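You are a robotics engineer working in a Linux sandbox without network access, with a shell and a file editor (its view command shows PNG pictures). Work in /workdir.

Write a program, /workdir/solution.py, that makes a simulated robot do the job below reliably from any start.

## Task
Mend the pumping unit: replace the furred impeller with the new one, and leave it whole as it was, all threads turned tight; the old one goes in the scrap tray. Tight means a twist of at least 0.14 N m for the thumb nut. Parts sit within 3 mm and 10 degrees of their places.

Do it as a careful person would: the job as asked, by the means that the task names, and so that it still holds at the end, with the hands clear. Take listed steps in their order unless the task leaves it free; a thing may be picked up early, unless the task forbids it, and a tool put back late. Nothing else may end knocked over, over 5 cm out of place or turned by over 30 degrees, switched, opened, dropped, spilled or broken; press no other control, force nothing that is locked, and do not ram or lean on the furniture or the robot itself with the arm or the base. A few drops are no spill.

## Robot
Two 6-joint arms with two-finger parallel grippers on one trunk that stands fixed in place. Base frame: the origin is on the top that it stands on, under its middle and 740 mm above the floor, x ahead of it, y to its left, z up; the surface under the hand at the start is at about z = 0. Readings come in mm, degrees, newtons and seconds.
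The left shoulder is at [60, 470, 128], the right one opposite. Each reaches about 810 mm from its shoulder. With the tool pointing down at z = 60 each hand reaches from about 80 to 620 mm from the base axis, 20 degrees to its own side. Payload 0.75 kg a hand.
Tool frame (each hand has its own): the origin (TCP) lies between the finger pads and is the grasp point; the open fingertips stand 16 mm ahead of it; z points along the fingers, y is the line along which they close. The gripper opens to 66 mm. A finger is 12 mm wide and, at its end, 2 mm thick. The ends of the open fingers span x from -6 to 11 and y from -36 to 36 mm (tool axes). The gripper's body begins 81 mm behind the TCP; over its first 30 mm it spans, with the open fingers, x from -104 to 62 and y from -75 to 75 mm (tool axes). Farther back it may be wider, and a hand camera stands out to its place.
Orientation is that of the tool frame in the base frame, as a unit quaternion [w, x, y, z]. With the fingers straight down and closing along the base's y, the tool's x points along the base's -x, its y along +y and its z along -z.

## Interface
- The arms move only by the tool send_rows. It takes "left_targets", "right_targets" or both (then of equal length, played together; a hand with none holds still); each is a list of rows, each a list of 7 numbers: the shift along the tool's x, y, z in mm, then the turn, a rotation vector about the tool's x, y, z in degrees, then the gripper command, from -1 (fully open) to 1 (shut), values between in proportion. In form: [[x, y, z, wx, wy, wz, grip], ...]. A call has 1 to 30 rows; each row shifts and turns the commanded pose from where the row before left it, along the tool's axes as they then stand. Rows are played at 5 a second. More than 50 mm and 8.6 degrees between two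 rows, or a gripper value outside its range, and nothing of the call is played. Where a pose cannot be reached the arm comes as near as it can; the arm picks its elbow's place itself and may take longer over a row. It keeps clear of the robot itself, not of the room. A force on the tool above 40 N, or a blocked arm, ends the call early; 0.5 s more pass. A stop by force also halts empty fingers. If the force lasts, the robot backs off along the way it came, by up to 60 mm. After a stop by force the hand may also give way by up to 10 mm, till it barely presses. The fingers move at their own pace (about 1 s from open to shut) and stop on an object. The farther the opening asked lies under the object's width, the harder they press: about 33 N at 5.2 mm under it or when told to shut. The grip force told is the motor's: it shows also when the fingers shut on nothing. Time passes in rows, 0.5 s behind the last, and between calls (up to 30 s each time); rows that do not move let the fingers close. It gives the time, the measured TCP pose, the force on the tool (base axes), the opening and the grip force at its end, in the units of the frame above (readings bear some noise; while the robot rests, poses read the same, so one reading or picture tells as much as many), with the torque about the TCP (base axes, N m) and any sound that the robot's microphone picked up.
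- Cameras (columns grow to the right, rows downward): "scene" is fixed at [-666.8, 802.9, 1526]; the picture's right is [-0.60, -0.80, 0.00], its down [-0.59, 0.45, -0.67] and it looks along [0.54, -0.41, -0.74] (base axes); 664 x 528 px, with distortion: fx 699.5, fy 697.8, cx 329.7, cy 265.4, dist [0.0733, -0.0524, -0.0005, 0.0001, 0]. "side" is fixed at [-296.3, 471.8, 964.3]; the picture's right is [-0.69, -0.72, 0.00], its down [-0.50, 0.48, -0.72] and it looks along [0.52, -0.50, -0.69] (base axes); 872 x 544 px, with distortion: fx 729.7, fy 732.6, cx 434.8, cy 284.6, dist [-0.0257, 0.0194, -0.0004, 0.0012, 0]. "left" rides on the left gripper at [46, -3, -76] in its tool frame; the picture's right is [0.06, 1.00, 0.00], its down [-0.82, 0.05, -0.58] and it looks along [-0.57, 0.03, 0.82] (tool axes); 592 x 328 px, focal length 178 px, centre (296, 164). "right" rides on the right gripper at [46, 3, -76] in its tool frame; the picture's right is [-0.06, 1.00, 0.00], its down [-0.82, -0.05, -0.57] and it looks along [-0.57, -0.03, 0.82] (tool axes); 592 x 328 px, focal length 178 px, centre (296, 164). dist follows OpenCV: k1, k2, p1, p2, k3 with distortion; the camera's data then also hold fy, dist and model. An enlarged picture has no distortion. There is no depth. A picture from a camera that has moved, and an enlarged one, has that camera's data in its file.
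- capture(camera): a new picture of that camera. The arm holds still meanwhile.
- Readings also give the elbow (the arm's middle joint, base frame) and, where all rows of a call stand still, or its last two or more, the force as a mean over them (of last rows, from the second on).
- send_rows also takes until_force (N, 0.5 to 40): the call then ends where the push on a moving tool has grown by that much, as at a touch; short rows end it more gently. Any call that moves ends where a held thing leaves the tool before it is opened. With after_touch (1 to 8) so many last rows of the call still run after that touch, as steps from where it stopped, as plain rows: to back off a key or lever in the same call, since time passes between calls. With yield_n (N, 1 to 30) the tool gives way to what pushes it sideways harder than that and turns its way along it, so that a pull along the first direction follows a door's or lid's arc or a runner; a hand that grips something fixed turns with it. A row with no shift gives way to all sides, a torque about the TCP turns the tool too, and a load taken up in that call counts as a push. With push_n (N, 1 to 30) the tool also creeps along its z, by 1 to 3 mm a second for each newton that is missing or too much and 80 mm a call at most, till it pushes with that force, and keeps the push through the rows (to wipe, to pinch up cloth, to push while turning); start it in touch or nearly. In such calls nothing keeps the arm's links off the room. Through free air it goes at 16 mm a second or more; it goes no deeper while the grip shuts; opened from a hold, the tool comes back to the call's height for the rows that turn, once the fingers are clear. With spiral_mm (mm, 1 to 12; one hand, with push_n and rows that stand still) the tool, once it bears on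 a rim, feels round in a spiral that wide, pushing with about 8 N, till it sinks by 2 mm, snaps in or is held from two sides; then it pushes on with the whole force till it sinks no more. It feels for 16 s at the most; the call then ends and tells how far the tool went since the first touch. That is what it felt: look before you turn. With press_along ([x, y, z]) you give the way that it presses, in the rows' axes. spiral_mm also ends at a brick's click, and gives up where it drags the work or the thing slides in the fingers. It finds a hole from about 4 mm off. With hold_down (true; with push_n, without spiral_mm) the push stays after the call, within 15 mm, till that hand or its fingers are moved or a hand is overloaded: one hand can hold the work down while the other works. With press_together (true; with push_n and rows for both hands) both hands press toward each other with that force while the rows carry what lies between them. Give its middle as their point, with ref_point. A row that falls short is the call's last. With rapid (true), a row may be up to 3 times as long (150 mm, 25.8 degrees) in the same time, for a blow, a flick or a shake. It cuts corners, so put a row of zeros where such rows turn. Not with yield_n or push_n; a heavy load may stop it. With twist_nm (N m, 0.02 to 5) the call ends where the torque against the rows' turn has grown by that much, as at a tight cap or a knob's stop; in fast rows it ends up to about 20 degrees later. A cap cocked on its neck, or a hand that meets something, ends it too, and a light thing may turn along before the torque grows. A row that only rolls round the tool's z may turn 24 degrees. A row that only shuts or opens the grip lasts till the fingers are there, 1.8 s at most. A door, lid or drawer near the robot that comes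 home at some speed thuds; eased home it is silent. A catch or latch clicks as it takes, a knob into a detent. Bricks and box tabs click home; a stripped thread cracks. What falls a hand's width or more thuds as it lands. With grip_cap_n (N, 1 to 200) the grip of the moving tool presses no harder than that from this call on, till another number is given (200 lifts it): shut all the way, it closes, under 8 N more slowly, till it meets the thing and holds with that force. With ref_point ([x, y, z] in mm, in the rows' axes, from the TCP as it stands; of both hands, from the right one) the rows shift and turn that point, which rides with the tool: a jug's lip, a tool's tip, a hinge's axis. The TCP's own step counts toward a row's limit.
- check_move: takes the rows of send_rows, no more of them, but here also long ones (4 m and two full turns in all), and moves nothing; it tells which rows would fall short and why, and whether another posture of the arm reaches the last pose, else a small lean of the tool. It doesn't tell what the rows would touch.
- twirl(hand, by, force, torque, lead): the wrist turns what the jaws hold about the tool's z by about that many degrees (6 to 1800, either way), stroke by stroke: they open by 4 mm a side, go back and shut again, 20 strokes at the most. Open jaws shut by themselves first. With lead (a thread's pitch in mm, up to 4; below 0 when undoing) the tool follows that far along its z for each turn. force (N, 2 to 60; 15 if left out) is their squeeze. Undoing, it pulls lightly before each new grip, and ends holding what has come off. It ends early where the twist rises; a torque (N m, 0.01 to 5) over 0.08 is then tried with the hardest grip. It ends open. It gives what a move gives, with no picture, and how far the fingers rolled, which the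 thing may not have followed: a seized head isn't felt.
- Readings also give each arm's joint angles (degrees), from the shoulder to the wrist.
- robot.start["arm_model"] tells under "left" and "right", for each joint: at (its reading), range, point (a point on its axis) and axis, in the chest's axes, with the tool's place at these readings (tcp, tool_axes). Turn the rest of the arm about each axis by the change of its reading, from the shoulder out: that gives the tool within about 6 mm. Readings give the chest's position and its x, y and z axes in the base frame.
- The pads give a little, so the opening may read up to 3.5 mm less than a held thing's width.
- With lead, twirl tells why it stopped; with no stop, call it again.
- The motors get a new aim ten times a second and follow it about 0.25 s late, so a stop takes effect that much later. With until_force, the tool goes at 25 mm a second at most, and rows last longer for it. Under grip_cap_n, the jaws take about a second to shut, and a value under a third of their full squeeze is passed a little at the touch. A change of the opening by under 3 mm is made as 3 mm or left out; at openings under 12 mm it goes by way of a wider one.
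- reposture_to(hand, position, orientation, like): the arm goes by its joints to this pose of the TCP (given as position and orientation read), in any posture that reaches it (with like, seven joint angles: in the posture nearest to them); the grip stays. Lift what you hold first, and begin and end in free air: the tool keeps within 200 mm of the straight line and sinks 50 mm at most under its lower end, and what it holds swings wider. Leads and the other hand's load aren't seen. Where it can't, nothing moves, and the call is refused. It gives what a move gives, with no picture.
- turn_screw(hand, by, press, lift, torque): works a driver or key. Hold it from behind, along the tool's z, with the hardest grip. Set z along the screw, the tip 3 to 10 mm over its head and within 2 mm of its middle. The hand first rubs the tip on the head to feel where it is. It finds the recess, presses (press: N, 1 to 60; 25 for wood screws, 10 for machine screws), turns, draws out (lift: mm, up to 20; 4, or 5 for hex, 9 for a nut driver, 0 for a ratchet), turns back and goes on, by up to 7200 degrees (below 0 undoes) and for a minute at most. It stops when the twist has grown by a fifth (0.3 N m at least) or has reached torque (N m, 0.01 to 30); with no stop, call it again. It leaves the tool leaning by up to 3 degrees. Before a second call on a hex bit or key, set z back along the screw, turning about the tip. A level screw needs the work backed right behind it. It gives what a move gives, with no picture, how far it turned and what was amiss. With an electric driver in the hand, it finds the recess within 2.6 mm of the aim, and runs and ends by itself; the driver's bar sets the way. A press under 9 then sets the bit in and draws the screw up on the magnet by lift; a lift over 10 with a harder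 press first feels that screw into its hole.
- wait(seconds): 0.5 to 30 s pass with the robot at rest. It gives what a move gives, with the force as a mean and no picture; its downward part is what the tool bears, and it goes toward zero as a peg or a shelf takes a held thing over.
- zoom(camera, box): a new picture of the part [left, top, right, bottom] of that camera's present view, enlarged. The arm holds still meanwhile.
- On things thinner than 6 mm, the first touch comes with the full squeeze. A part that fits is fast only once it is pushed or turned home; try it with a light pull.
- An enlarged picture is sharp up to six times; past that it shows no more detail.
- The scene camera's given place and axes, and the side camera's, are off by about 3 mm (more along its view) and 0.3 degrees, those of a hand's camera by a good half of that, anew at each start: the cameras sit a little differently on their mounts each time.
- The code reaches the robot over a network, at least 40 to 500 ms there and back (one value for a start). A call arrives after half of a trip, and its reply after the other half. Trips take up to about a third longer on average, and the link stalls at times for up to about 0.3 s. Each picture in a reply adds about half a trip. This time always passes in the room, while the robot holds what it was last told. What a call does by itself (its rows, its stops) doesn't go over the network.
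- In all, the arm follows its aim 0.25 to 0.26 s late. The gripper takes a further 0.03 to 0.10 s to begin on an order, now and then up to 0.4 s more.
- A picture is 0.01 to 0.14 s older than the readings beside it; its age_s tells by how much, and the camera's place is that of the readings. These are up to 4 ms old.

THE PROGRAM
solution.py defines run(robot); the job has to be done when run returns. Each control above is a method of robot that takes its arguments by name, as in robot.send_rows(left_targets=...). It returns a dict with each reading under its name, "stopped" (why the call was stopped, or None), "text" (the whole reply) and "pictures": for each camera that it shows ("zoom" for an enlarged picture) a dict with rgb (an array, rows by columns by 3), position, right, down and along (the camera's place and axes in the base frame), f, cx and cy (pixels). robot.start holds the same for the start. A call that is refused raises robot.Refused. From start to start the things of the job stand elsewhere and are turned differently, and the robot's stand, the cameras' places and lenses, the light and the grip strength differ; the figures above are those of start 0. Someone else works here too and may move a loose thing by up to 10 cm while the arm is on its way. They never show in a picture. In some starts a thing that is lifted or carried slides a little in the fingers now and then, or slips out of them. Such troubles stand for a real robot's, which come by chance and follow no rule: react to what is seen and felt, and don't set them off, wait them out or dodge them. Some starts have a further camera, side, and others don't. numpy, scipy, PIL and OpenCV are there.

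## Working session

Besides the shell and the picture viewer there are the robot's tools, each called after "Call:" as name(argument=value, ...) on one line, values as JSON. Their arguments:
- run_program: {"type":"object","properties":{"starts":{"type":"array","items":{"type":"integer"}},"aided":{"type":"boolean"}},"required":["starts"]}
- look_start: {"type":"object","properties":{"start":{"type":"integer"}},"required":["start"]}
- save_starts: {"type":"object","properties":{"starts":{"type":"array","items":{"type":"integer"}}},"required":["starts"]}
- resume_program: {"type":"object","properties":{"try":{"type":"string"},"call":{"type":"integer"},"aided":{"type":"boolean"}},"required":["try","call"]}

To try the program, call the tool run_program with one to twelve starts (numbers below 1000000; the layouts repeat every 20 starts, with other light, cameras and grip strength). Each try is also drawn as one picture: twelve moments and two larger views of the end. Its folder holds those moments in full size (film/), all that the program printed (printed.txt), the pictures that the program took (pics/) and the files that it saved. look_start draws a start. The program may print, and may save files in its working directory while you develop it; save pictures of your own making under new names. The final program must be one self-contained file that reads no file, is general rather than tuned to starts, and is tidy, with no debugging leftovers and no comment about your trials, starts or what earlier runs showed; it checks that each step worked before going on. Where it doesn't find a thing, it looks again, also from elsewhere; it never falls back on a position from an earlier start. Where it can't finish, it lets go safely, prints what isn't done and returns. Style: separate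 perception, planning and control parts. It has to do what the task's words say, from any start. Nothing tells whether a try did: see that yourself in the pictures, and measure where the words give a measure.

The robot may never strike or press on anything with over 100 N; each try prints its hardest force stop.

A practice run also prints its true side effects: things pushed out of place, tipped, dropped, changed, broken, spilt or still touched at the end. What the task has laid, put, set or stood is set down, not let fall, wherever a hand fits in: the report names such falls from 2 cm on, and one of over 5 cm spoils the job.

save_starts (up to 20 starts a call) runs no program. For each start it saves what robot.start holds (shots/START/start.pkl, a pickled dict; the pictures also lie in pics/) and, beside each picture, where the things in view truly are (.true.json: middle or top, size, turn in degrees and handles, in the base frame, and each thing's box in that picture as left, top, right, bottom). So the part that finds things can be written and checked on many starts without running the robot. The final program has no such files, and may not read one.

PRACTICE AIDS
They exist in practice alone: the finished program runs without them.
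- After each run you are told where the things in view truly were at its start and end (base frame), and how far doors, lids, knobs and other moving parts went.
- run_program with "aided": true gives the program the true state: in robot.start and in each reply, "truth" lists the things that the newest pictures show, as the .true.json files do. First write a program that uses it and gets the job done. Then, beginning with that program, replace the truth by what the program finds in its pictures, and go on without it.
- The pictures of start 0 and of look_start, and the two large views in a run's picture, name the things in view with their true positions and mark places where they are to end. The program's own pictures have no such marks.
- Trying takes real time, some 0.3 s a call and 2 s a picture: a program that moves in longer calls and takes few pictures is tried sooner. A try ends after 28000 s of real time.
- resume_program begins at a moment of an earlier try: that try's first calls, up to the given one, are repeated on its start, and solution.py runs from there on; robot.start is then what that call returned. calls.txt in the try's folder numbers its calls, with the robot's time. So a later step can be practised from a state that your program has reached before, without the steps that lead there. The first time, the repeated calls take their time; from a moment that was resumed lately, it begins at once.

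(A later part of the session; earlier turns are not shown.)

```bash
cd /workdir && cat src/d_finding* src/e_planning*
```

```text
# ----------------------------------------------------------------------------
# Perception: finding and measuring things
# ----------------------------------------------------------------------------

TABLE_XS, TABLE_YS = (0.0, 560.0), (-520.0, 520.0)


def table_places(step):
    return level_grid(np.arange(*TABLE_XS, step), np.arange(*TABLE_YS, step))


def merits(views, edges, poses, reach, least):
    """How well the views together show these edges in each pose; 0 unless one of them scores `least`."""
    scores = np.array([pose_scores(view, edges, poses, reach) for view in views])
    return np.where(scores.max(0) > least, (np.maximum(scores, 0) ** 2).sum(0), 0)


def poses_at(places, pose):
    poses = np.tile(pose, (places.size // 3, 1, 1))
    poses[:, :3, 3] += places.reshape(-1, 3)
    return poses


def likely_places(views, thing, places, count=1):
    """Those of the places at which the views best show a round patch like the thing."""
    places = places.reshape(-1, 3)
    outline = circle(thing.radius, thing.rim, thing.colour, 16)
    merit = merits(views, outline, poses_at(places, np.eye(4)), 0.36 * thing.radius, 0.45)
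    found = []
    while len(found) < count and merit.max() > 0:
        found.append(places[merit.argmax()])
        merit[level_distance(places, found[-1]) < thing.radius] = 0
    return found


def find_leaflet(views):
    """The pose of the face of the leaflet, which leans on its stand and faces the robot; or None."""
    face, places = turned(LEAFLET_FACE, UP * -90), table_places(16)
    for turns, reach, least in ((steps_within(40, 8), 20, 0.2), (steps_within(8, 2), 8, 0.35)):
        poses = np.vstack([poses_at(places, turned(face, UP * turn)) for turn in turns])
        merit = merits(views, leaflet_edges(), poses, reach, least)
        face, places = poses[merit.argmax()], level_grid(steps_within(24, 4), steps_within(24, 4))
    return face if merit.max() > 0 else None


def measure_mount(view, opening):
    """The camera's true pose in the tool frame, from the fingers in a view posed in that frame."""
    fit = fit_model(view, partial(finger_edges, opening), np.eye(4), [3, 3, 3, 0.01, 0.01, 0.01], [8, 5, 3, 1.5, 1])
    return inverse(fit.pose) @ view.pose if fit.good else view.pose


def measure_pump(view, guess, turn=6.0):
    """The whole pump, in a picture whose camera may be some degrees off."""
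    plate = 188.0
    top = measure(view, partial(raised, strainer_edges, 134), guess, [12, 12, 6, 0.5, 0.5, 0.1], 5, plate).pose
    turns = itertools.product(steps_within(8, 1.6), steps_within(8, 1.6), steps_within(turn, min(6, turn / 2)))
    starts = best_poses(view, whole_pump_edges, top, [(0, 0, 0, *turn) for turn in turns], 7, plate, 3)
    fits = [fit_model(view, whole_pump_edges, start, [8, 8, 6, 4, 4, 4], [7, 4, 2, 1], plate) for start in starts]
    return max(fits, key=lambda fit: fit.count * fit.share)


def find_pump(view):
    """The whole pump's pose in any picture that shows it well, or None."""
    strainer = make_things()[0]
    for place in likely_places([view], strainer, table_places(10) + UP * strainer.seat, count=2):
        fit = measure_pump(view, upright(place - UP * strainer.seat), turn=90)
        if fit.share > 0.7 and fit.count > 70:
            return fit.pose
    return None


def stood_up(pump, eye):
    """The pump upright on the table, with its top on the same line of sight."""
    ray = transform(pump, UP * PUMP_TOP) - eye
    top = eye + ray * (PUMP_TOP - eye[2]) / ray[2]
    return upright(top - UP * PUMP_TOP, yaw_of(pump))


def measure_part(view, part, guess, shift, tilt, model=None):
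    """A part near the guess. Only a square hole shows how it is turned."""
    slack = [*shift, *tilt, 0.01]
    return measure(view, model or part.model, guess, slack, 2.0, part.height / 2)


def measure_key(view, part, fit):
    """The fit of an impeller again, with its turn."""
    def model(eye):
        return part.model(eye) + key_edges(eye)

    turns = [nudged(fit.pose, [0, 0, 0, 0, 0, turn]) for turn in steps_within(45, 2.5)]
    scores = [pose_scores(view, edges_in(view, key_edges, pose), [pose], 1.0)[0] for pose in turns]
    keyed = fit_model(view, model, turns[np.argmax(scores)], [1, 1, 1, 1, 1, 3], [1.2, 0.8, 0.6], part.height / 2)
    contrast = match_edges(view, keyed.pose, edges_in(view, key_edges, keyed.pose), 0.6)[2]
    return keyed if np.sum(contrast > 0.03) > 0.45 * np.isfinite(contrast).sum() else Fit(fit.pose)


def measure_tray(view, tray, guess):
    changes = itertools.product(steps_within(24, 8), steps_within(24, 8), [0], [0], [0], steps_within(90, 10))
    starts = best_poses(view, tray.model, guess, changes, 10, count=3)
    fits = [fit_model(view, tray.model, start, [10, 10, 2, 0.3, 0.3, 8], [10, 6, 4, 2]) for start in starts]
    return max(fits, key=lambda fit: fit.count * fit.share)


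def measure_on_table(view, thing, guess):
    """A thing that should stand on the table within a centimetre or so of the guess."""
    if isinstance(thing, Tray):
        return measure_tray(view, thing, guess)
    fit = measure_part(view, thing, guess, [5, 5, 1.5], [0.5, 0.5])
    return measure_key(view, thing, fit) if thing.keyed and fit.good else fit


def measure_on_pump(view, part, seat):
    """A part that is in line with the shaft, at home or above it."""
    guesses = [shifted(seat, UP * rise) for rise in np.arange(0, part.entry - part.seat + 4, 3)]
    fits = [fit_model(view, part.model, guess, [0.3, 0.3, 3, 1, 1, 0.01], [2, 1.2, 0.7], part.height / 2) for guess in guesses]
    fit = max(fits, key=lambda fit: fit.count * fit.share)
    return measure_key(view, part, fit) if part.keyed and fit.good else fit


def measure_held(view, part, guess, tool):
    """A part between the fingers, where it may have slid or swung in their plane."""
    turn = upright((0, 0, 0), yaw_of(tool) - yaw_of(guess))
    fit = measure_part(view, part, guess @ turn, [2, 0.7, 1.5], [0.7, part.radius / 12])
    fit.pose = fit.pose @ inverse(turn)
    return measure_key(view, part, fit) if part.keyed and fit.good else fit


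def bare_table(views, places):
    """Which of a 2-D array of places some view shows as bare table."""
    bare = np.zeros(places.shape[:2], bool)
    for view in views:
        shades = view.shades(places)
        grey = (np.abs(shades[..., 1]) < 0.13) & (np.abs(shades[..., 2]) < 0.06)
        if grey.sum() > 200:
            light = shades[..., 0] - np.median(shades[..., 0][grey])
            bare |= ndimage.binary_opening(grey & (light > -0.45) & (light < 0.25), np.ones((3, 3)))
    return bare


def calibrated(kinematics, sightings, pump):
    """The arm's model, corrected so that the pump lies where the hand's camera saw it.

    A sighting is the joints' readings and the pump's pose in the tool frame.
    """
    lift = make_pose(UP * PUMP_TOP)
    usual = np.array([15, 15, 5, 2, 0.7, 0.7, 2, 2, 3])

    def misses(errors):
        arm = kinematics.corrected(errors[:3], errors[3:])
        rows = [errors / usual]
        for joints, seen in sightings:
            doubt = np.linalg.norm((seen @ lift)[:3, 3]) / 200 + 0.3
            rows.append(difference(arm.forward(joints) @ seen @ lift, pump @ lift) / np.repeat([doubt, 0.2], 3))
        return np.concatenate(rows)

    errors = least_squares(misses, np.zeros(9), x_scale=usual).x
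    return kinematics.corrected(errors[:3], errors[3:])


# ----------------------------------------------------------------------------
# Planning: room on the table, and ways to hold the hand
# ----------------------------------------------------------------------------

PUMP_SLABS = [(65, 95, 0, 20), (42, 72, 0, 56), (0, 0, 51, 134), (0, 62, 9, 150), (0, 0, 46, 203)]
MAST_SLABS = [(0, 0, 62, 70), (0, 0, 35, 600)]
UNKNOWN_HEIGHT = 270.0
LOOKOUT_HEIGHT = 305.0


def slab_distance(points, pose, slab):
    half_x, half_y, rounding, height = slab
    local = transform(inverse(pose), points)
    level = np.linalg.norm(np.maximum(np.abs(local[..., :2]) - [half_x, half_y], 0), axis=-1) - rounding
    return np.hypot(np.maximum(level, 0), np.maximum(local[..., 2] - height, 0))


def slab_corners(pose, slab):
    half_x, half_y, rounding, height = slab
    rings = [circle(rounding, z, LIGHT, 12, (x, y)).points
             for x in (-half_x, half_x) for y in (-half_y, half_y) for z in (0, height)]
    return transform(pose, np.vstack(rings))


def arm_spheres(kinematics, joints, opening):
    """Middles and radii of balls that fill the hand and the forearm."""
    balls = [(50, 0, -78, 14), (-55, 0, -112, 25), (-80, 0, -105, 27), (0, 0, -140, 35), (0, 0, -190, 40)]
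    for side in (1, -1):
        balls += [(3, side * (opening / 2 + out), z, radius) for out, z, radius in ((4, 10, 8), (10, -20, 18), (12, -55, 22))]
        balls += [(0, side * y, -92, 22) for y in (18, 55)]
    balls = np.array(balls, float)
    tool, points, _ = kinematics.chain(joints)
    forearm = points[4] + np.outer([0.2, 0.4, 0.6], points[2] - points[4])
    return np.vstack([transform(tool, balls[:, :3]), forearm]), np.r_[balls[:, 3], 45, 45, 45]


def lookout(kinematics, target, stand_off=0.0, height=LOOKOUT_HEIGHT, farthest=500.0):
    """A pose of the hand short of the target, as seen from the shoulder."""
    yaw = kinematics.outward_yaw(target)
    distance = np.clip(level_distance(target, kinematics.shoulder) - stand_off, 200, farthest)
    place = kinematics.shoulder * [1, 1, 0] + heading(yaw) * distance + UP * height
    return kinematics.within_reach(pointing_down(place, yaw), spare=18)


class Table:
    """What stands on the table: pump, mast, leaflet, the loose things, and whatever else isn't bare."""

    STEP = 5.0

    def __init__(self, pump, things):
        self.pump, self.things, self.leaflet = pump, things, None
        self.places = table_places(self.STEP)
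        self.bare = np.zeros(self.places.shape[:2], bool)
        self.room = np.zeros(self.places.shape[:2])

    def fixtures(self):
        leaflet = [] if self.leaflet is None else [(self.leaflet, LEAFLET_SLAB)]
        return [(self.pump, slab) for slab in PUMP_SLABS] + [(np.eye(4), slab) for slab in MAST_SLABS] + leaflet

    def solids(self, but=()):
        loose = [thing for thing in self.things if thing not in but and thing.lies_about]
        return self.fixtures() + [(thing.pose, slab) for thing in loose for slab in thing.slabs()]

    def masked(self, view):
        """The view, with what the fixtures hide marked as hidden."""
        view = copy.copy(view)
        view.blocked = view.blocked.copy()
        for pose, (half_x, half_y, rounding, height) in self.fixtures():
            view.block(slab_corners(pose, (half_x, half_y, rounding, min(height, view.eye[2] - 60))))
        return view

    def learn(self, views):
        self.bare |= bare_table([self.masked(view) for view in views], self.places)
        known = self.clearance(self.places) < 30
        self.room = ndimage.distance_transform_edt(np.pad(self.bare | known, 1))[1:-1, 1:-1] * self.STEP

    def clearance(self, points, but=()):
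        return np.min([slab_distance(points, *solid) for solid in self.solids(but)], axis=0)

    def unknown_clearance(self, points):
        cells = np.moveaxis(points[..., :2] - self.places[0, 0, :2], -1, 0) / self.STEP
        level = ndimage.map_coordinates(self.room, cells, order=1, mode="nearest")
        return np.hypot(level, np.maximum(points[..., 2] - UNKNOWN_HEIGHT, 0))

    def open_places(self, thing):
        """Where a thing may stand."""
        places = table_places(max(4.0, thing.radius / 4)).reshape(-1, 3)
        return places[self.clearance(places, but=self.things) > 0.7 * thing.radius]

    def hand_merit(self, kinematics, tool, opening, but):
        """Room round the arm counts for a pose of the tool, and roll and lean against it."""
        joints = kinematics.reaching(tool)
        if joints is None or kinematics.spare_reach(shifted(tool, UP * 50)) < 12:
            return -np.inf
        middles, radii = arm_spheres(kinematics, joints, opening)
        room = np.min(self.clearance(middles, but) - radii)
        doubtful = np.min(self.unknown_clearance(middles) - radii)
        merit = min(room, 25) + 0.3 * min(doubtful, 25) - 0.04 * abs(joints[5]) - 0.4 * tilt_of(tool)
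        return merit if room > 6 else -np.inf

    def best_hand(self, kinematics, tools, opening, but, drawbacks=0.0):
        merit = np.array([self.hand_merit(kinematics, tool, opening, but) for tool in tools]) - drawbacks
        return tools[merit.argmax()] if np.isfinite(merit.max()) else None

    def best_grasp(self, kinematics, part, leans=(0,), pose=None):
        """A grasp of the part, or None; on an impeller the fingers had better go between the vanes."""
        pose = part.pose if pose is None else pose
        ways = np.array(list(itertools.product(range(0, 360, 15), leans)))
        tools = [part.grasp(yaw_of(pose) + yaw, lean, pose) for yaw, lean in ways]
        drawbacks = 0.15 * part.keyed * np.abs(wrap(ways[:, 0] - 45, 90))
        return self.best_hand(kinematics, tools, part.gape, [part], drawbacks)

    def best_release(self, kinematics, part, hold, place, container=None):
        """The pose in which to leave the held part at this place."""
        tools = [upright(place, yaw) @ inverse(hold) for yaw in range(0, 360, 15)]
        tool = self.best_hand(kinematics, tools, part.gape, [part, container])
        return None if tool is None else tool @ hold

    def free_spots(self, part, arms):
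        """Bare places where each of these arms can grip the part, the handiest first."""
        places = self.places[::3, ::3].reshape(-1, 3)
        room = np.minimum(self.clearance(places, [part]), self.unknown_clearance(places)) - part.radius
        reach = np.array([level_distance(places, arm.shoulder) for arm in arms])
        cost = (level_distance(places, self.pump[:3, 3]) + 0.8 * reach.max(0) + 3 * np.maximum(0, 260 - reach.min(0))
                + 8 * np.maximum(0, max(30, 75 - part.radius) - room))
        cost[(room < 15) | (reach.max(0) > 580)] = np.inf
        while np.isfinite(cost.min()):
            place = places[cost.argmin()]
            cost[level_distance(places, place) < 25] = np.inf
            if all(self.best_grasp(arm, part, pose=upright(place)) is not None for arm in arms):
                yield place
```

```bash
cd /workdir && cat src/f_control* src/c_models*
```

```text
# ----------------------------------------------------------------------------
# Control: one arm with its gripper and camera
# ----------------------------------------------------------------------------

TRAVEL_CLEARANCE = 215.0


class Trouble(Exception):
    """A step didn't work."""


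class Arm:
    """Poses are true ones, as far as `model` is calibrated.

    The joints are soft and have friction, so the arm keeps track of their `aim` and lets it lead.
    """

    USUAL_LEAD = np.array([0.1, 0.8, 0.33, 0.1, 0.11, 0.1])  # degrees by which a moving joint trails
    GIVE = np.array([0, 0.58, 0.32, 0, 0.54, 0])  # degrees for each N m within the friction
    LOADED_GIVE = np.array([1.3, 0.25, 0.22, 0.7, 1.2, 5.0])  # and beyond it
    TORQUE_BIAS = np.array([0, -0.45, -0.15, 0, 0, 0])

    def __init__(self, robot, side):
        start = robot.start
        self.robot, self.side = robot, side
        chest = pose_from_axes(start["chest position"], start["chest axes"])
        self.nominal = self.model = Kinematics(start["arm_model"][side], chest)
        self.grip, self.lead = -1.0, self.USUAL_LEAD
        self.held = self.hold = None  # a part, and its pose in the tool frame
        self.snapped = False  # since the fingers last shut
        self.read(start)
        self.aim = self.joints
        self.estimate_aim()
        picture = start["pictures"][side]
        self.camera = View(picture, inverse(self.nominal.forward(self.joints)) @ camera_pose(picture))
        self.mount = measure_mount(self.camera, self.opening)

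    # Senses

    def read(self, reply):
        def reading(name):
            return np.array(reply[f"{self.side}_{name}"], float)

        turn = Rotation.from_quat(np.roll(reading("orientation"), -1)).as_matrix()
        self.joints = self.nominal.solve(make_pose(reading("position"), turn), self.nominal.joints_from(reading("joint angles")))
        self.force = reading("mean force" if f"{self.side}_mean force" in reply else "contact_force")
        self.torque, self.opening = reading("ft_torque"), float(reading("opening"))
        self.snapped |= "snap" in (reply.get("heard") or "")

    @property
    def pose(self):
        return self.model.forward(self.joints)

    @property
    def twist(self):
        """The torque with which the wrist tightens."""
        return -self.torque @ self.nominal.forward(self.joints)[:3, 2]

    @property
    def held_pose(self):
        return self.pose @ self.hold

    def release(self):
        """Notes where the held part leaves the hand, and returns it."""
        part, pose = self.held, self.held_pose
        self.held, part.pose = None, upright(pose[:3, 3], yaw_of(pose))
        return part

    def joint_torques(self):
        slopes = self.nominal.jacobian(self.joints)
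        moment = self.torque - np.cross(self.nominal.forward(self.joints)[:3, 2] * self.nominal.hand_length / 1000, self.force)
        return -np.degrees(slopes[:3].T @ self.force) / 1000 - slopes[3:].T @ moment - self.TORQUE_BIAS

    def look(self, around=None, margin=10.0):
        """A view from the hand's camera, enlarged about these points if there are any."""
        self.camera.pose = self.pose @ self.mount
        if around is None:
            picture = self.robot.capture(camera=self.side)["pictures"][self.side]
        else:
            picture = self.robot.zoom(camera=self.side, box=self.camera.box_around(around, margin))["pictures"]["zoom"]
        view = View(picture, self.camera.pose)
        for side in (1, -1):
            view.block(transform(self.pose, finger_bulk(self.opening, side)), 0.01)
        return view

    # Rows

    def send(self, rows, **options):
        """Plays rows of shifts and turns; tells whether a stop cut them short."""
        for some in np.array_split(np.array(rows, float), (len(rows) + 29) // 30):
            aim = self.nominal.forward(self.aim)
            for row in some:
                aim = nudged(aim, row)
            self.aim = self.nominal.solve(aim, self.aim)
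            targets = [[*row, self.grip] for row in some.tolist()]
            reply = self.robot.send_rows(**{f"{self.side}_targets": targets}, **options)
            self.read(reply)
            if reply["stopped"]:
                self.read(self.robot.wait(seconds=0.5))
                self.aim = self.joints
            if self.held and self.opening < self.held.width / 2:
                part = self.release()
                part.lost = True
                raise Trouble(f"the {part.name} slipped out of the fingers")
            if reply["stopped"]:
                return True
        return False

    def play(self, aims, pause=4):
        rows, last = [], self.aim
        for aim in aims:
            whole = difference(self.nominal.forward(aim), self.nominal.forward(last))
            count = int(max(np.linalg.norm(whole[:3]) / 42, np.linalg.norm(whole[3:]) / 8)) + 1
            poses = [self.nominal.forward(joints) for joints in np.linspace(last, aim, count + 1)]
            steps = [inverse(start) @ end for start, end in zip(poses, poses[1:])]
            rows += [[*step[:3, 3], *rotation_vector(step)] for step in steps]
            last = aim
        return self.send(rows + [np.zeros(6)] * pause)

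    def estimate_aim(self, trust=1.0):
        """In free air the motors' torques tell how far the aim leads."""
        tracked = np.clip(self.aim - self.joints, -self.lead, self.lead)
        felt = self.joints + np.where(self.GIVE > 0, self.GIVE * self.joint_torques(), tracked)
        self.aim = self.aim + trust * (felt - self.aim)

    # Moves in free air

    def path_to(self, goal, step):
        """Joints along a straight line, with the wrist rolling the way that its range allows."""
        start, goal = self.pose, self.model.within_reach(goal)
        shift, tilt = goal[:3, 3] - start[:3, 3], np.degrees(np.cross(start[:3, 2], goal[:3, 2]))
        travel = self.model.solve(goal, self.joints) - self.joints
        turn = abs(travel[5] - travel[0]) + np.linalg.norm(tilt)
        path = [self.joints]
        for share in np.linspace(0, 1, int(max(np.linalg.norm(shift) / step, turn / 7, 1)) + 2)[1:]:
            pose = self.model.within_reach(turned(shifted(start, shift * share), tilt * share))
            path.append(np.r_[self.model.solve(pose, path[-1])[:5], self.joints[5] + travel[5] * share])

    def move(self, goal, step=36.0, touching=False):
        """Goes straight to the goal by `step` mm a row."""
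        path = self.path_to(goal, step)
        lead, aims = self.aim - self.joints, []
        for before, joints in zip(path, path[1:]):
            lead = np.clip(lead + 4 * (joints - before), -self.lead, self.lead)
            aims.append(joints + lead)
        if self.play(aims):
            raise Trouble("the arm met something on its way")
        if not touching:
            self.estimate_aim()
            trailed = (self.GIVE > 0) & (np.abs(path[-1] - path[len(path) // 2]) > 1)
            lead = np.clip(np.abs(self.aim - self.joints), 0.4 * self.USUAL_LEAD, 2 * self.USUAL_LEAD)
            self.lead = np.where(trailed, 0.4 * self.lead + 0.6 * lead, self.lead)

    def travel(self, goal):
        """Up, across above everything near the pump, and down."""
        hang = max(FINGERTIP, self.hold[2, 3]) if self.held else FINGERTIP
        height = TRAVEL_CLEARANCE + hang
        if level_distance(self.pose[:3, 3], goal[:3, 3]) > 20 or self.pose[2, 3] < PUMP_TOP:
            if self.pose[2, 3] < height - 5:
                self.move(at_height(self.pose, height))
            if goal[2, 3] < height - 5:
                self.move(at_height(goal, height))
        if np.abs(difference(goal, self.pose)).max() > 3:
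            self.move(goal)

    def settle(self, goal, tolerance):
        """Closes in on the goal as far as that goes without the shoulder, which has the most friction."""
        weights, used = np.array([1, 1, 0.5, 0.6, 0.6, 0]), [0, 2, 4]
        for _ in range(6):
            slopes = self.model.jacobian(self.joints) * weights[:, None]
            step = np.zeros(6)
            step[used] = np.linalg.lstsq(slopes[:, used], difference(goal, self.pose) * weights, rcond=None)[0]
            if np.linalg.norm(slopes @ step) < tolerance:
                return
            self.play([self.joints + 0.85 * step + np.clip(3 * step, -self.lead, self.lead)], pause=3)
            self.estimate_aim(0.5)

    def come_down(self, goal, tolerance=1.0):
        if self.pose[2, 3] > goal[2, 3] + 8:
            self.move(shifted(goal, UP), step=6)
        for _ in range(2):
            miss = difference(goal, self.pose)
            if abs(miss[2]) > 2.2 or np.linalg.norm(miss[3:5]) > 1.8:
                self.move(goal, step=2)
        self.settle(goal, tolerance)

    # Moves in touch

    def set_opening(self, opening):
        if self.grip != 1 - 2 * opening / FULL_OPENING:
            self.grip = 1 - 2 * opening / FULL_OPENING
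            self.send([np.zeros(6)])

    def shut(self, force=200):
        self.grip, self.snapped = 1.0, False
        self.send([np.zeros(6)], grip_cap_n=force)
        self.send([np.zeros(6)] * 3)

    def relax(self):
        """Takes the load off the joints."""
        self.play(np.linspace(self.aim, self.joints, 3)[1:], pause=2)

    def roll(self, angle, step=24.0, advance=0.0, **options):
        count = int(abs(angle) / step) + 1
        return self.send([np.array([0, 0, advance, 0, 0, angle]) / count] * count + [np.zeros(6)] * 2, **options)

    def strain(self, goal, limit, rise):
        """Pulls or pushes along the goal's upright axis, harder by `rise` newtons a step, up to `limit`.

        Tells whether the tool has got to the goal's height, or the held part has snapped home.
        """
        sign, moved = np.sign(goal[2, 3] - self.pose[2, 3]), 0.0
        for _ in range(45):
            if self.snapped or sign * (self.pose[2, 3] - goal[2, 3]) > 0:
                return True
            height, slopes = self.pose[2, 3], self.model.jacobian(self.joints)
            harder = rise * np.degrees(slopes[2]) / 1000 * self.LOADED_GIVE
            along = moved * np.linalg.solve(slopes, [0, 0, 1, 0, 0, 0])
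            back_in_line = 0.6 * (self.model.solve(at_height(goal, height), self.joints) - self.joints)
            stopped = self.play([self.aim + sign * (harder + along) + back_in_line])
            moved = np.clip(sign * (self.pose[2, 3] - height), 0, 2)
            if stopped or (-sign * self.force[2] > limit and moved < 0.6):
                break
        return False


# ----------------------------------------------------------------------------
# Perception: the shapes of the fingers, the pump and the loose things
# ----------------------------------------------------------------------------

FINGERTIP = 16.0
FULL_OPENING = 66.0
PUMP_TOP = 170.0
RIM_HEIGHT = 158.3
LEAFLET_FACE = make_pose(UP * 132, rotation([60, 0, 0]))
LEAFLET_SLAB = (210, 152, 0, 0)


def finger_corners(opening, side):
    """A finger's outline as its camera sees it, from the far edge round to the near one."""
    far, near, outer = np.array([[-1.1, 0, FINGERTIP], [8.75, 0, FINGERTIP], [8.85, 1, FINGERTIP]])
    corners = np.array([far + [-17.6, 4.4, -40], far, near, outer, outer + [10, 8, -40]])
    return (corners + [0, opening / 2, 0]) * [1, side, 1]


def finger_bulk(opening, side):
    root = np.array([[-25, 3, -70], [-25, 90, -70], [24, 60, -40], [22, 15, -35]])
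    return np.vstack([finger_corners(opening, side), (root + [0, opening / 2, 0]) * [1, side, 1]])


def finger_edges(opening, eye):
    edges = []
    for side in (1, -1):
        far_root, far, near, outer, root = finger_corners(opening, side)
        spans = [(far + (far_root - far) * 0.4, far), (far, near), (outer, outer + (root - outer) * 0.5)]
        edges += [line(*span[::-side], -LIGHT, 14) for span in spans]
    return joined(edges)


def raised(model, height, eye):
    edges = model(eye - UP * height)
    edges.points[:, 2] += height
    return edges


def board_edges(eye):
    outline = rectangle(65.25, 95.0, 17.7, WARM, 8, 5)
    outline.points[facing(outline, eye) > 0, 2] = 7.0
    bolts = [circle(6.6, 20.1, -WARM, 10, (x, y)) for x in (-50.25, 50.25) for y in (-82.2, 82.2)]
    return joined([outline, *bolts]).behind(eye, (38, 162), (49, 134), (53, 95), (53, 55))


def whole_pump_edges(eye):
    return board_edges(eye).behind(eye, (45, 188)) + raised(strainer_edges, 134, eye)


def open_pump_edges(eye):
    flange = cylinder(46.15, 131.2, 134, eye, -WARM, 60).behind(eye, (38, 158), (38, 149), (38, 140))
    mouth, chamfer = circle(32, RIM_HEIGHT, -LIGHT, 60), circle(31, RIM_HEIGHT - 1, -LIGHT, 60)
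    rim = circle(36.05, RIM_HEIGHT, LIGHT, 60, either=True)
    return joined([board_edges(eye), flange, rim, mouth[facing(mouth, eye) > 0], chamfer[facing(chamfer, eye) < 0]])


def strainer_edges(eye):
    plate = circle(42.4, 54, GREEN, 72)
    return plate[facing(plate, eye) < -0.05] + circle(16.6, 68.7, LIGHT, 24, either=True)


def cover_edges(eye):
    flange = cylinder(36, 4.4, 8.4, eye, -LIGHT, 72).behind(eye, (22, 24))
    return flange + circle(21.1, 24.5, LIGHT, 24, either=True) + circle(15.9, 24.5, LIGHT, 24, either=True)


def nut_edges(eye):
    outline = cylinder(11.3, 1.8, 12, eye, BRASS, 72, rough=0.6)
    return outline[np.abs(facing(outline, eye)) > 0.02] + circle(2.85, 13.3, LIGHT, 24, either=True)


def impeller_edges(colour, eye):
    disc = cylinder(26, 1, 2.7, eye, colour, 72).behind(eye, (10, 20))
    return disc + circle(9, 20.15, LIGHT, 24, either=True)


def key_edges(eye):
    """What shows how an impeller is turned: its square hole and its vanes."""
    outline = np.c_[[11, 16.9, 24.3, 25.4, 17.5, 11], [-1.4, -2, -6.2, -4.15, 0.35, 1.05], np.full(6, 10.6)]
    vanes = [transform(upright((0, 0, 0), yaw), outline) for yaw in range(0, 360, 90)]
    sides = [line(vane[index], vane[index + 1], LIGHT, 4) for vane in vanes for index in (0, 1, 3, 4)]
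    return joined(sides).behind(eye, (10, 20), (10, 15)) + rectangle(3.27, 3.27, 21, -LIGHT, 0.9, 0.9)


def leaflet_edges():
    """The card, its brown panel with the green disc, and the largest green picture."""
    panel = rectangle(69, 48, 0, WARM - LIGHT, 12, 20)
    panel.points += [130, -88, 0]
    discs = circle(31, 0, GREEN, 10, (130, -86)) + circle(21, 0, GREEN, 6, (-22, -46))
    return rectangle(*LEAFLET_SLAB[:2], 0, LIGHT, 15, 50) + panel + discs


def tray_edges(eye):
    return rectangle(60, 75, 25.5, -GREEN, 15, 5)


@dataclass(eq=False)
class Thing:
    """A loose thing. Its frame lies in the middle of its underside."""

    name: str
    model: Callable
    colour: np.ndarray  # the layer in which it stands out from the table
    radius: float
    rim: float  # the height at which it is that wide
    height: float
    pose: np.ndarray = None
    lost: bool = False  # it fell from its pose

    @property
    def place(self):
        return self.pose[:3, 3]

    @property
    def lies_about(self):
        return self.pose is not None and self.place[2] < 30

    def bulk(self, pose):
        """Points round the thing when it is in this pose."""
        return transform(pose, np.vstack([circle(self.radius, z, LIGHT, 16).points for z in (0, self.height)]))

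    def slabs(self):
        """The room that it takes: half length, half width, rounding and height."""
        return [(0, 0, self.radius, self.height)]


@dataclass(eq=False)
class Tray(Thing):
    floor: float = 4.0

    def slabs(self):
        return [(60, 75, 0, self.height)]

    def holds(self, part):
        inside = transform(inverse(self.pose), part.place)
        return np.all(np.abs(inside) < [60 - part.radius / 2, 75 - part.radius / 2, 15])


@dataclass(eq=False)
class Part(Thing):
    """A part of the pump. Heights on the pump are those of its underside."""

    width: float = 0.0  # where it is gripped
    tips: float = 0.0  # the fingertips' height on it
    ahead: float = 3.8  # where its axis lies along the tool's x
    squeeze: float = 200.0
    seat: float = 0.0  # at home
    entry: float = 0.0  # it gets below this without a push if it is in line
    mouth: float = 0.0  # it is clear of the pump above this
    keyed: bool = False

    @property
    def gape(self):
        return self.width + 13

    @property
    def headroom(self):
        """How far over its grasp the hand waits."""
        return self.height - self.tips + 22

    @property
    def is_home(self):
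        return abs(self.place[2] - self.seat) < 2.2 and tilt_of(self.pose) < 5

    def grasp(self, yaw, lean=0.0, pose=None):
        """The tool's pose that grips the part, leaning about the line on which the fingers close."""
        height = self.tips + 6 * abs(np.sin(np.radians(lean)))
        tips = pointing_down(transform(self.pose if pose is None else pose, UP * height), yaw)
        return tips @ make_pose(matrix=rotation([0, lean, 0])) @ make_pose([-self.ahead, 0, -FINGERTIP])


def make_things():
    def impeller(name, colour):
        return Part(name, partial(impeller_edges, colour), colour, 26, 3, 21,
                    width=17.3, tips=14, seat=142, entry=157, mouth=175, keyed=True)

    strainer = Part("strainer", strainer_edges, GREEN, 43, 45, 68.7,
                    width=33, tips=57.5, squeeze=25, seat=134, entry=145, mouth=179)
    cover = Part("inlet cover", cover_edges, -LIGHT, 36, 7, 24.5,
                 width=41.3, tips=12, squeeze=25, seat=154, entry=156.5, mouth=163)
    nut = Part("thumb nut", nut_edges, BRASS, 11, 9, 13,
               width=20.7, tips=3.5, ahead=0.5, seat=163, entry=171, mouth=175)
    tray = Tray("scrap tray", tray_edges, -GREEN, 68, 20, 25)
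    return strainer, cover, nut, impeller("furred impeller", YELLOW), impeller("new impeller", LIGHT), tray
```

```bash
cd /workdir && cat src/b_edges* src/a_geometry*; ls dev runs 2>/dev/null | head -120
```

```text
# ----------------------------------------------------------------------------
# Perception: pictures, and models fitted to the edges in them
# ----------------------------------------------------------------------------

LIGHT, WARM, GREEN, BRASS = np.eye(4)
YELLOW = WARM + 2 * GREEN


def camera_pose(picture):
    return pose_from_axes(picture["position"], [picture["right"], picture["down"], picture["along"]])


class View:
    """A picture, white-balanced on the grey table, with the pose of its camera."""

    def __init__(self, picture, pose=None):
        self.pose = camera_pose(picture) if pose is None else pose
        self.focal = np.array([picture["f"], picture.get("fy", picture["f"])], float)
        self.centre = np.array([picture["cx"], picture["cy"]], float) - 0.5
        self.lens = picture.get("dist")
        self.raw = picture["rgb"]
        self.size = np.array(self.raw.shape[1::-1])
        self.blocked = np.zeros(self.raw.shape[:2], np.uint8)
        rgb = cv2.GaussianBlur(self.raw.astype(np.float32), (0, 0), 0.7) + 2
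        red, green, blue = cv2.split(rgb / self.grey_of(rgb))
        light = (red + green + blue) / 3
        self.layers = cv2.merge([light, red - blue, green - (red + blue) / 2, 2 * (green - blue) / (light + 10)])

    @staticmethod
    def grey_of(rgb):
        pixels = rgb[::3, ::3].reshape(-1, 3)
        level = pixels.mean(1)
        tint = np.log(pixels / level[:, None])
        grey = np.zeros(3)
        for spread in (0.3, 0.2, 0.1):
            near = np.abs(tint - grey).max(1) < spread
            if near.sum() < 50:
                break
            near &= level >= np.percentile(level[near], 90) * 0.55
            grey = np.median(tint[near], axis=0)
        return np.exp(grey).astype(np.float32)

    @property
    def eye(self):
        return self.pose[:3, 3]

    def project(self, points):
        local = (np.asarray(points, float) - self.eye) @ self.pose[:3, :3]
        flat = local[..., :2] / np.maximum(local[..., 2:], 1e-3)
        if self.lens is not None:
            k1, k2, p1, p2, k3 = self.lens
            x, y = np.moveaxis(np.clip(flat, -1.2, 1.2), -1, 0)
            r2 = x * x + y * y
            gain = 1 + k1 * r2 + k2 * r2**2 + k3 * r2**3
            flat = np.stack([x * gain + 2 * p1 * x * y + p2 * (r2 + 2 * x * x),
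                             y * gain + p1 * (r2 + 2 * y * y) + 2 * p2 * x * y], -1)
        return flat * self.focal + self.centre

    def sample(self, pixels):
        """The layers at a 2-D array of pixels; NaN where the picture doesn't show them."""
        grid = np.clip(pixels, -9, 9999).astype(np.float32)
        values = cv2.remap(self.layers, grid, None, cv2.INTER_LINEAR, borderMode=cv2.BORDER_REPLICATE)
        blocked = cv2.remap(self.blocked, grid, None, cv2.INTER_NEAREST, borderValue=1)
        values[blocked > 0] = np.nan
        return values

    def shades(self, points):
        """Log brightness and the tints at a 2-D array of points in the room."""
        values = self.sample(self.project(points))
        light = values[..., :1] + 10
        return np.concatenate([np.log(light), values[..., 1:3] / light, values[..., 3:]], -1)

    def box_around(self, points, margin):
        """The part of the picture to enlarge for these points, with a margin in mm."""
        pixels = self.project(points)
        room = margin * self.focal[0] / np.linalg.norm(points - self.eye, axis=1).min()
        half = np.maximum(np.ptp(pixels, axis=0) / 2 + room, self.size / 12)
        half = np.minimum(half, self.size / 2)
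        middle = np.clip((pixels.min(0) + pixels.max(0)) / 2, half, self.size - half)
        return [int(value) for value in (*(middle - half), *(middle + half))]

    def block(self, points, margin=0.0):
        """Marks the convex hull of these points as hidden."""
        hull = cv2.convexHull(np.clip(self.project(points), -9999, 9999).astype(np.int32))
        cv2.fillConvexPoly(self.blocked, hull, 1)
        cv2.polylines(self.blocked, [hull], True, 1, max(1, int(2 * margin * self.focal[0])))


class Edges:
    """Points on a model's edges. Seen from above, the inner side is left of `along`.

    `layer` names what is higher on the inner side; with `either`, it may also be lower.
    The true edge strays from the points by up to `rough` mm.
    """

    def __init__(self, points, along, layer, either=False, rough=0.3):
        self.points = np.asarray(points, float)
        self.along = np.broadcast_to(along, self.points.shape)
        self.layer = np.broadcast_to(layer, (len(self), len(LIGHT)))
        self.either = np.broadcast_to(either, len(self))
        self.rough = np.broadcast_to(rough, len(self))

    def __len__(self):
        return len(self.points)

    def __getitem__(self, keep):
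        return Edges(*(field[keep] for field in vars(self).values()))

    def __add__(self, other):
        return Edges(*map(np.concatenate, zip(vars(self).values(), vars(other).values())))

    def sight_radius(self, eye, height):
        """How far from the z axis each line of sight passes this height; 0 if it ends above it."""
        share = (height - eye[2]) / (self.points[:, 2] - eye[2])
        crossing = eye[:2] + (self.points[:, :2] - eye[:2]) * share[:, None]
        return np.where(share < 1, np.linalg.norm(crossing, axis=1), 0.0)

    def behind(self, eye, *discs):
        """Without the points that these discs (radius, height) about the z axis hide."""
        hidden = [(self.points[:, 2] < height) & (self.sight_radius(eye, height) < radius) for radius, height in discs]
        return self[~np.any(hidden, axis=0)]

    def through(self, eye, radius, height):
        """Without the points that lie under this round opening and aren't seen through it."""
        return self[self.sight_radius(eye, height) < radius]


def joined(edges):
    return sum(edges[1:], edges[0])


def circle(radius, height, layer, count=48, centre=(0, 0), **traits):
    angles = np.arange(count) * 2 * np.pi / count
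    cos, sin, zero = np.cos(angles), np.sin(angles), np.zeros(count)
    points = np.c_[centre[0] + radius * cos, centre[1] + radius * sin, zero + height]
    return Edges(points, np.c_[-sin, cos, zero], layer, **traits)


def line(start, end, layer, count=12):
    start, end = np.array(start, float), np.array(end, float)
    points = start + (end - start) * ((np.arange(count) + 0.5) / count)[:, None]
    return Edges(points, (end - start) / np.linalg.norm(end - start), layer)


def facing(edges, eye):
    """For the points of an upright wall: by what sine it faces the eye."""
    sight = eye - edges.points
    return np.sum(np.cross(edges.along, UP) * sight, 1) / np.linalg.norm(sight, axis=1)


def cylinder(radius, bottom, top, eye, layer, count=48, **traits):
    """The outline of an upright cylinder: its foot where its wall is seen, else its top."""
    edges = circle(radius, top, layer, count, **traits)
    edges.points[facing(edges, eye) > 0, 2] = bottom
    return edges


def rectangle(half_x, half_y, height, layer, inset, spacing):
    corners = np.array([[1, -1], [1, 1], [-1, 1], [-1, -1]]) * [half_x, half_y]
    sides = []
    for start, end in zip(corners, np.roll(corners, -1, 0)):
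        length = np.linalg.norm(end - start)
        cut = (end - start) / length * inset
        sides.append(line([*(start + cut), height], [*(end - cut), height], layer, int(length / spacing)))
    return joined(sides)


def edges_in(view, model, pose):
    """A model is a function of the eye's place in its frame that gives the edges to be seen."""
    return model(transform(inverse(pose), view.eye))


def match_edges(view, pose, edges, reach):
    """Seeks each edge within `reach` mm of where the pose puts it.

    Returns the places found, the edges' normals in the picture, and their contrast.
    """
    points = transform(pose, edges.points)
    pixels = view.project(points)
    along = view.project(points + edges.along @ pose[:3, :3].T * 0.1) - pixels
    normals = np.c_[-along[:, 1], along[:, 0]] / (np.linalg.norm(along, axis=1)[:, None] + 1e-9)
    spans = np.maximum(2.0, reach * view.focal[0] / np.linalg.norm(points - view.eye, axis=1))
    widest = int(np.ceil(spans.max()))
    steps = np.arange(-widest - 3, widest + 4)
    values = view.sample(pixels[:, None] + normals[:, None] * steps[:, None])
    light = values[..., 0]
    slopes = values[:, :-4] + values[:, 1:-3] - values[:, 3:-1] - values[:, 4:]
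    slopes[..., :3] /= (light[:, :-4] + light[:, 4:] + 20)[..., None]
    slope = np.einsum("nsk,nk->ns", slopes * [1, 1, 1, 0.25], edges.layer)
    slope = np.nan_to_num(np.where(edges.either[:, None], np.abs(slope), slope), nan=np.inf)
    before, here, after = slope[:, :-2], slope[:, 1:-1], slope[:, 2:]
    offsets = steps[3:-3]
    peak = np.isfinite(here) & (here >= before) & (here > after) & (np.abs(offsets) <= spans[:, None])
    score = np.where(peak, np.sqrt(np.clip(here, 0, 1)), 0) * np.exp(-((offsets / spans[:, None]) ** 2))
    pick = np.arange(len(edges)), score.argmax(1)
    found = score[pick] > 0
    before, here, after = (np.where(found, side[pick], fill) for side, fill in ((before, 0), (here, 1), (after, 0)))
    offset = offsets[pick[1]] + 0.5 * (before - after) / (before - 2 * here + after)
    shown = np.isfinite(light[:, widest + 3])
    contrast = np.where(shown, np.where(found, here, 0), np.nan)
    return pixels + normals * offset[:, None], normals, contrast


@dataclass
class Fit:
    """A model's pose as fitted; `share` is the part of its edges in view that were found."""

    pose: np.ndarray
    share: float = 0.0
    count: int = 0

    @property
    def good(self):
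        return self.share >= 0.55 and self.count >= 20


def fit_model(view, model, guess, slack, reaches, pivot=0.0, faint=0.03):
    """Fits a model, seeking its edges within each of `reaches` in turn.

    `slack` tells how far the guess may be off along and about its axes, at the height `pivot`.
    """
    moved, slack = np.zeros(6), np.asarray(slack, float)
    pose_at = partial(nudged, guess, pivot=pivot)
    for reach in reaches:
        edges = edges_in(view, model, pose_at(moved))
        if len(edges) < 8:
            return Fit(guess)
        places, normals, contrast = match_edges(view, pose_at(moved), edges, reach)
        shown = np.isfinite(contrast).sum()
        found = np.nan_to_num(contrast) > faint
        if found.sum() < 8:
            return Fit(guess)
        points, places, normals = edges.points[found], places[found], normals[found]
        trust = np.minimum(1.0, contrast[found] / (4 * faint))
        per_mm = view.focal[0] / np.linalg.norm(transform(guess, points) - view.eye, axis=1)
        rough = edges.rough[found]
        scatter = np.maximum(0.5, (0.2 * reach + rough - 0.3) * per_mm)

        def misses(change):
            return np.sum((view.project(transform(pose_at(change), points)) - places) * normals, 1) / scatter

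        for _ in range(5):
            miss = misses(moved)
            slopes = np.array([misses(moved + step) - miss for step in np.eye(6) * 0.01]).T / 0.01
            weights = trust / (1 + miss**2) ** 2
            curvature = slopes.T @ (slopes * weights[:, None]) + np.diag(slack**-2)
            moved = moved - np.linalg.solve(curvature, slopes.T @ (weights * miss) + moved / slack**2)
    count = int((np.abs(misses(moved) * scatter) < np.maximum(1.2, rough * per_mm)).sum())
    return Fit(pose_at(moved), count / shown, count)


def pose_scores(view, edges, poses, reach):
    """How well each pose parts the inner side of these level edges from the outer, up to 1."""
    inward = np.cross(UP, edges.along) * reach
    probes = np.concatenate([edges.points + inward * share for share in (1, 0.4, -0.4, -1)])
    scores = []
    for some in np.array_split(np.asarray(poses), len(poses) // 2000 + 1):
        points = probes @ some[:, :3, :3].transpose(0, 2, 1) + some[:, None, :3, 3]
        shades = view.shades(points).reshape(len(some), 4, len(edges), -1)
        steps = np.einsum("psnk,nk->psn", shades[:, :2] - shades[:, :1:-1], edges.layer) / 0.3
        steps = np.where(edges.either, np.abs(steps) / 2, steps)
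        scores.append(np.nan_to_num(np.clip(steps, -1, 1), nan=0.15).mean((1, 2)))
    return np.concatenate(scores)


def best_poses(view, model, guess, changes, reach, pivot=0.0, count=1):
    """Of these changes to the guess, the ones that suit the picture best."""
    edges = edges_in(view, model, guess)
    poses = [nudged(guess, change, pivot) for change in changes]
    scores = pose_scores(view, edges[:: len(edges) // 80 + 1], poses, reach)
    return [poses[index] for index in np.argsort(-scores)[:count]]


def measure(view, model, guess, slack, reach, pivot=0.0):
    """Searches round the guess in steps of about `reach` mm, and fits the model there."""
    shifts = itertools.product(*(steps_within(2 * span, reach * gain) for span, gain in zip(slack, (0.8, 0.8, 2.0))))
    starts = best_poses(view, model, guess, [(*shift, 0, 0, 0) for shift in shifts], reach, count=3)
    reaches = np.geomspace(1.5 * reach, 0.7, 4)
    fits = [fit_model(view, model, start, slack, reaches, pivot) for start in (guess, *starts)]
    return max(fits, key=lambda fit: fit.count * fit.share)
"""Replaces the furred impeller of the pumping unit.

The arm nearer to the pump takes off the strainer, the inlet cover, the thumb nut and the old
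impeller, and builds the pump up again with the new impeller. The other arm fetches and carries
what lies too far away. The hands' cameras measure the pump, the parts and the arms' own errors.
"""

import copy
import itertools
from dataclasses import dataclass
from functools import partial
from typing import Callable

import cv2
import numpy as np
from scipy import ndimage
from scipy.optimize import least_squares
from scipy.spatial.transform import Rotation


# ----------------------------------------------------------------------------
# Geometry (mm, degrees, newtons; a pose is a 4 x 4 matrix)
# ----------------------------------------------------------------------------

UP = np.array([0.0, 0.0, 1.0])


def rotation(vector):
    return cv2.Rodrigues(np.radians(np.asarray(vector, float)))[0]


def rotation_vector(matrix):
    return Rotation.from_matrix(matrix[:3, :3]).as_rotvec(degrees=True)


def make_pose(position=(0, 0, 0), matrix=None):
    pose = np.eye(4)
    pose[:3, 3] = position
    if matrix is not None:
        pose[:3, :3] = matrix
    return pose


def pose_from_axes(position, axes):
    return make_pose(position, Rotation.from_matrix(np.array(axes, float).T).as_matrix())


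def upright(position, yaw=0.0):
    return make_pose(position, rotation(UP * yaw))


def pointing_down(position, yaw=0.0):
    return make_pose(position, rotation(UP * yaw) @ np.diag([-1.0, 1.0, -1.0]))


def shifted(pose, shift):
    return make_pose(pose[:3, 3] + shift, pose[:3, :3])


def at_height(pose, height):
    return shifted(pose, UP * (height - pose[2, 3]))


def turned(pose, vector):
    """The pose turned about its own origin by a rotation vector in base axes."""
    return make_pose(pose[:3, 3], rotation(vector) @ pose[:3, :3])


def nudged(pose, change, pivot=0.0):
    """The pose shifted along its own axes, and turned about its point at the height `pivot`."""
    turn = rotation(change[3:])
    return pose @ make_pose(np.add(change[:3], pivot * (UP - turn[:, 2])), turn)


def inverse(pose):
    return make_pose(-pose[:3, :3].T @ pose[:3, 3], pose[:3, :3].T)


def transform(pose, points):
    return np.asarray(points, float) @ pose[:3, :3].T + pose[:3, 3]


def difference(goal, pose):
    """Shift and turn, in base axes, that take pose to goal."""
    return np.r_[goal[:3, 3] - pose[:3, 3], rotation_vector(goal[:3, :3] @ pose[:3, :3].T)]


def yaw_of(pose):
    """Yaw of an upright part or of a tool that points down."""
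    return np.degrees(np.arctan2(-pose[0, 1], pose[1, 1]))


def tilt_of(pose):
    return np.degrees(np.arccos(min(1.0, abs(pose[2, 2]))))


def wrap(angle, period=360.0):
    return (angle + period / 2) % period - period / 2


def heading(angle):
    return np.array([np.cos(np.radians(angle)), np.sin(np.radians(angle)), 0.0])


def bearing(start, end):
    return np.degrees(np.arctan2(end[1] - start[1], end[0] - start[0]))


def level_distance(points, point):
    return np.linalg.norm(np.asarray(points)[..., :2] - point[:2], axis=-1)


def steps_within(span, step):
    return np.arange(-int(span / step), int(span / step) + 1) * step


def level_grid(xs, ys):
    return np.stack(np.meshgrid(xs, ys, [0.0], indexing="ij"), -1)[:, :, 0]


class Kinematics:
    """One arm: waist, shoulder, elbow, forearm roll, wrist pitch, wrist roll.

    In both arms the waist counts anticlockwise and the wrist roll clockwise, seen from above.
    """

    JOINTS = [0, 1, 3, 4, 5, 6]

    def __init__(self, model, chest):
        self.tool = chest @ pose_from_axes(model["tcp"], model["tool_axes"])
        self.points = transform(chest, model["point"])[self.JOINTS]
        axes = np.array(model["axis"], float)[self.JOINTS] @ chest[:3, :3].T
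        self.signs = np.sign([axes[0] @ UP, 1, 1, 1, 1, axes[5] @ self.tool[:3, 2]])
        self.axes = axes * (self.signs / np.linalg.norm(axes, axis=1))[:, None]
        self.zero = self.joints_from(model["at"])
        self.range = np.sort(np.array(model["range"], float)[self.JOINTS] * self.signs[:, None])
        self.shoulder, elbow, wrist = self.points[[1, 2, 4]]
        upper_arm, forearm = elbow - self.shoulder, wrist - elbow
        self.hand_length = np.linalg.norm(self.tool[:3, 3] - wrist)
        self.stretch = np.linalg.norm(upper_arm) + np.linalg.norm(forearm)
        bend = np.degrees(np.arctan2(np.linalg.norm(np.cross(upper_arm, forearm)), upper_arm @ forearm))
        self.straight_elbow = self.zero[2] - bend

    def joints_from(self, readings):
        return np.array(readings, float)[self.JOINTS] * self.signs

    def corrected(self, shift, offsets=0.0):
        """The same arm, standing elsewhere by `shift`, with joints that read less by `offsets`."""
        other = copy.copy(self)
        other.zero, other.tool = self.zero - offsets, shifted(self.tool, shift)
        other.points, other.shoulder = self.points + shift, self.shoulder + shift
        return other

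    def chain(self, joints):
        """The tool's pose, and a point on each joint's axis and its direction."""
        link, points, axes = np.eye(4), [], []
        for point, axis, angle in zip(self.points, self.axes, joints - self.zero):
            points.append(transform(link, point))
            axes.append(link[:3, :3] @ axis)
            turn = rotation(axis * angle)
            link = link @ make_pose(point - turn @ point, turn)
        return link @ self.tool, np.array(points), np.array(axes)

    def forward(self, joints):
        return self.chain(joints)[0]

    def jacobian(self, joints):
        """Tool shift (mm) and turn (degrees) for each degree of each joint."""
        pose, points, axes = self.chain(joints)
        return np.vstack([np.radians(np.cross(axes, pose[:3, 3] - points).T), axes.T])

    def solve(self, pose, seed):
        joints = np.array(seed, float)
        for _ in range(40):
            error = difference(pose, self.forward(joints))
            if np.abs(error).max() < 1e-3:
                break
            step = np.linalg.lstsq(self.jacobian(joints), error, rcond=1e-6)[0]
            joints += step / max(1.0, np.abs(step[:5]).max() / 20)
            joints[2] = max(joints[2], self.straight_elbow + 3)
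        return np.r_[joints[:5], wrap(joints[5])]

    def reaching(self, pose):
        """The joints, elbow up, for a tool that points about down; None if there are none."""
        if self.spare_reach(pose) < 3:
            return None
        waist = self.outward_yaw(pose[:3, 3])
        joints = self.solve(pose, [waist, 10, 90, 0, 80, wrap(waist - yaw_of(pose))])
        inside = np.all((joints > self.range[:, 0] + 8) & (joints < self.range[:, 1] - 8))
        return joints if inside and np.abs(difference(pose, self.forward(joints))).max() < 0.1 else None

    def wrist(self, pose):
        return pose[:3, 3] - pose[:3, 2] * self.hand_length

    def spare_reach(self, pose):
        return self.stretch - np.linalg.norm(self.wrist(pose) - self.shoulder)

    def outward_yaw(self, point):
        """The tool's yaw above this point with the wrist not rolled."""
        return bearing(self.shoulder, point)

    def within_reach(self, pose, spare=10.0):
        """The pose, with the tool leaning outward if it is too far away otherwise."""
        outward = (pose[:3, 3] - self.shoulder) * [1, 1, 0]
        axis = np.cross(outward, UP) / np.linalg.norm(outward)
        for _ in range(90):
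            missing = spare - self.spare_reach(pose)
            if missing < 0.05:
                break
            pose = turned(pose, axis * min(1.0, missing / 3.5))
        return pose
dev:
L
S
arm0.py
base.py
build.sh
e1.py
e10.py
e11.py
e12.py
e13.py
e14.py
e15.py
e16.py
e17.py
e18.py
e19.py
e2.py
e20.py
e21.py
e22.py
e23.py
e3.py
e4.py
e5.py
e6.py
e7.py
e8.py
e9.py
ed.py
gm.py
hooks.py
kin0.py
kin1.py
kin2.py
layouts.py
lead.py
lib.py
mont.py
pic.py
plot.py
pnp0.py
refit.py
replay.py
seen.pkl
src_035
src_old
t0.py
t1.py
t10.py
t11.py
t12.py
t13.py
t14.py
t15.py
t16.py
t17.py
t18.py
t19.py
t2.py
t20.py
t21.py
t22.py
t23.py
t24.py
t3.py
t4.py
t5.py
t6.py
t7.py
t8.py
t9.py
t_fing.py
tri.py
x1.py
x2.py
x3.py
x4.py

runs:
002_start9
003_start9
004_start0
004_start1
004_start11
004_start2
004_start6
004_start9
005_start9
006_start0
006_start13
007_start0
008_start9
009_start9
010_start9
011_start9
012_start9
013_start9
014_start9
015_start9
016_start9
017_start9
018_start9
019_start9
020_start9
021_start9
022_start9
023_start9
024_start9
025_start9
026_start9
027_start9
028_start13
029_start20
029_start21
029_start22
029_start25
029_start26
029_start28
029_start32
```

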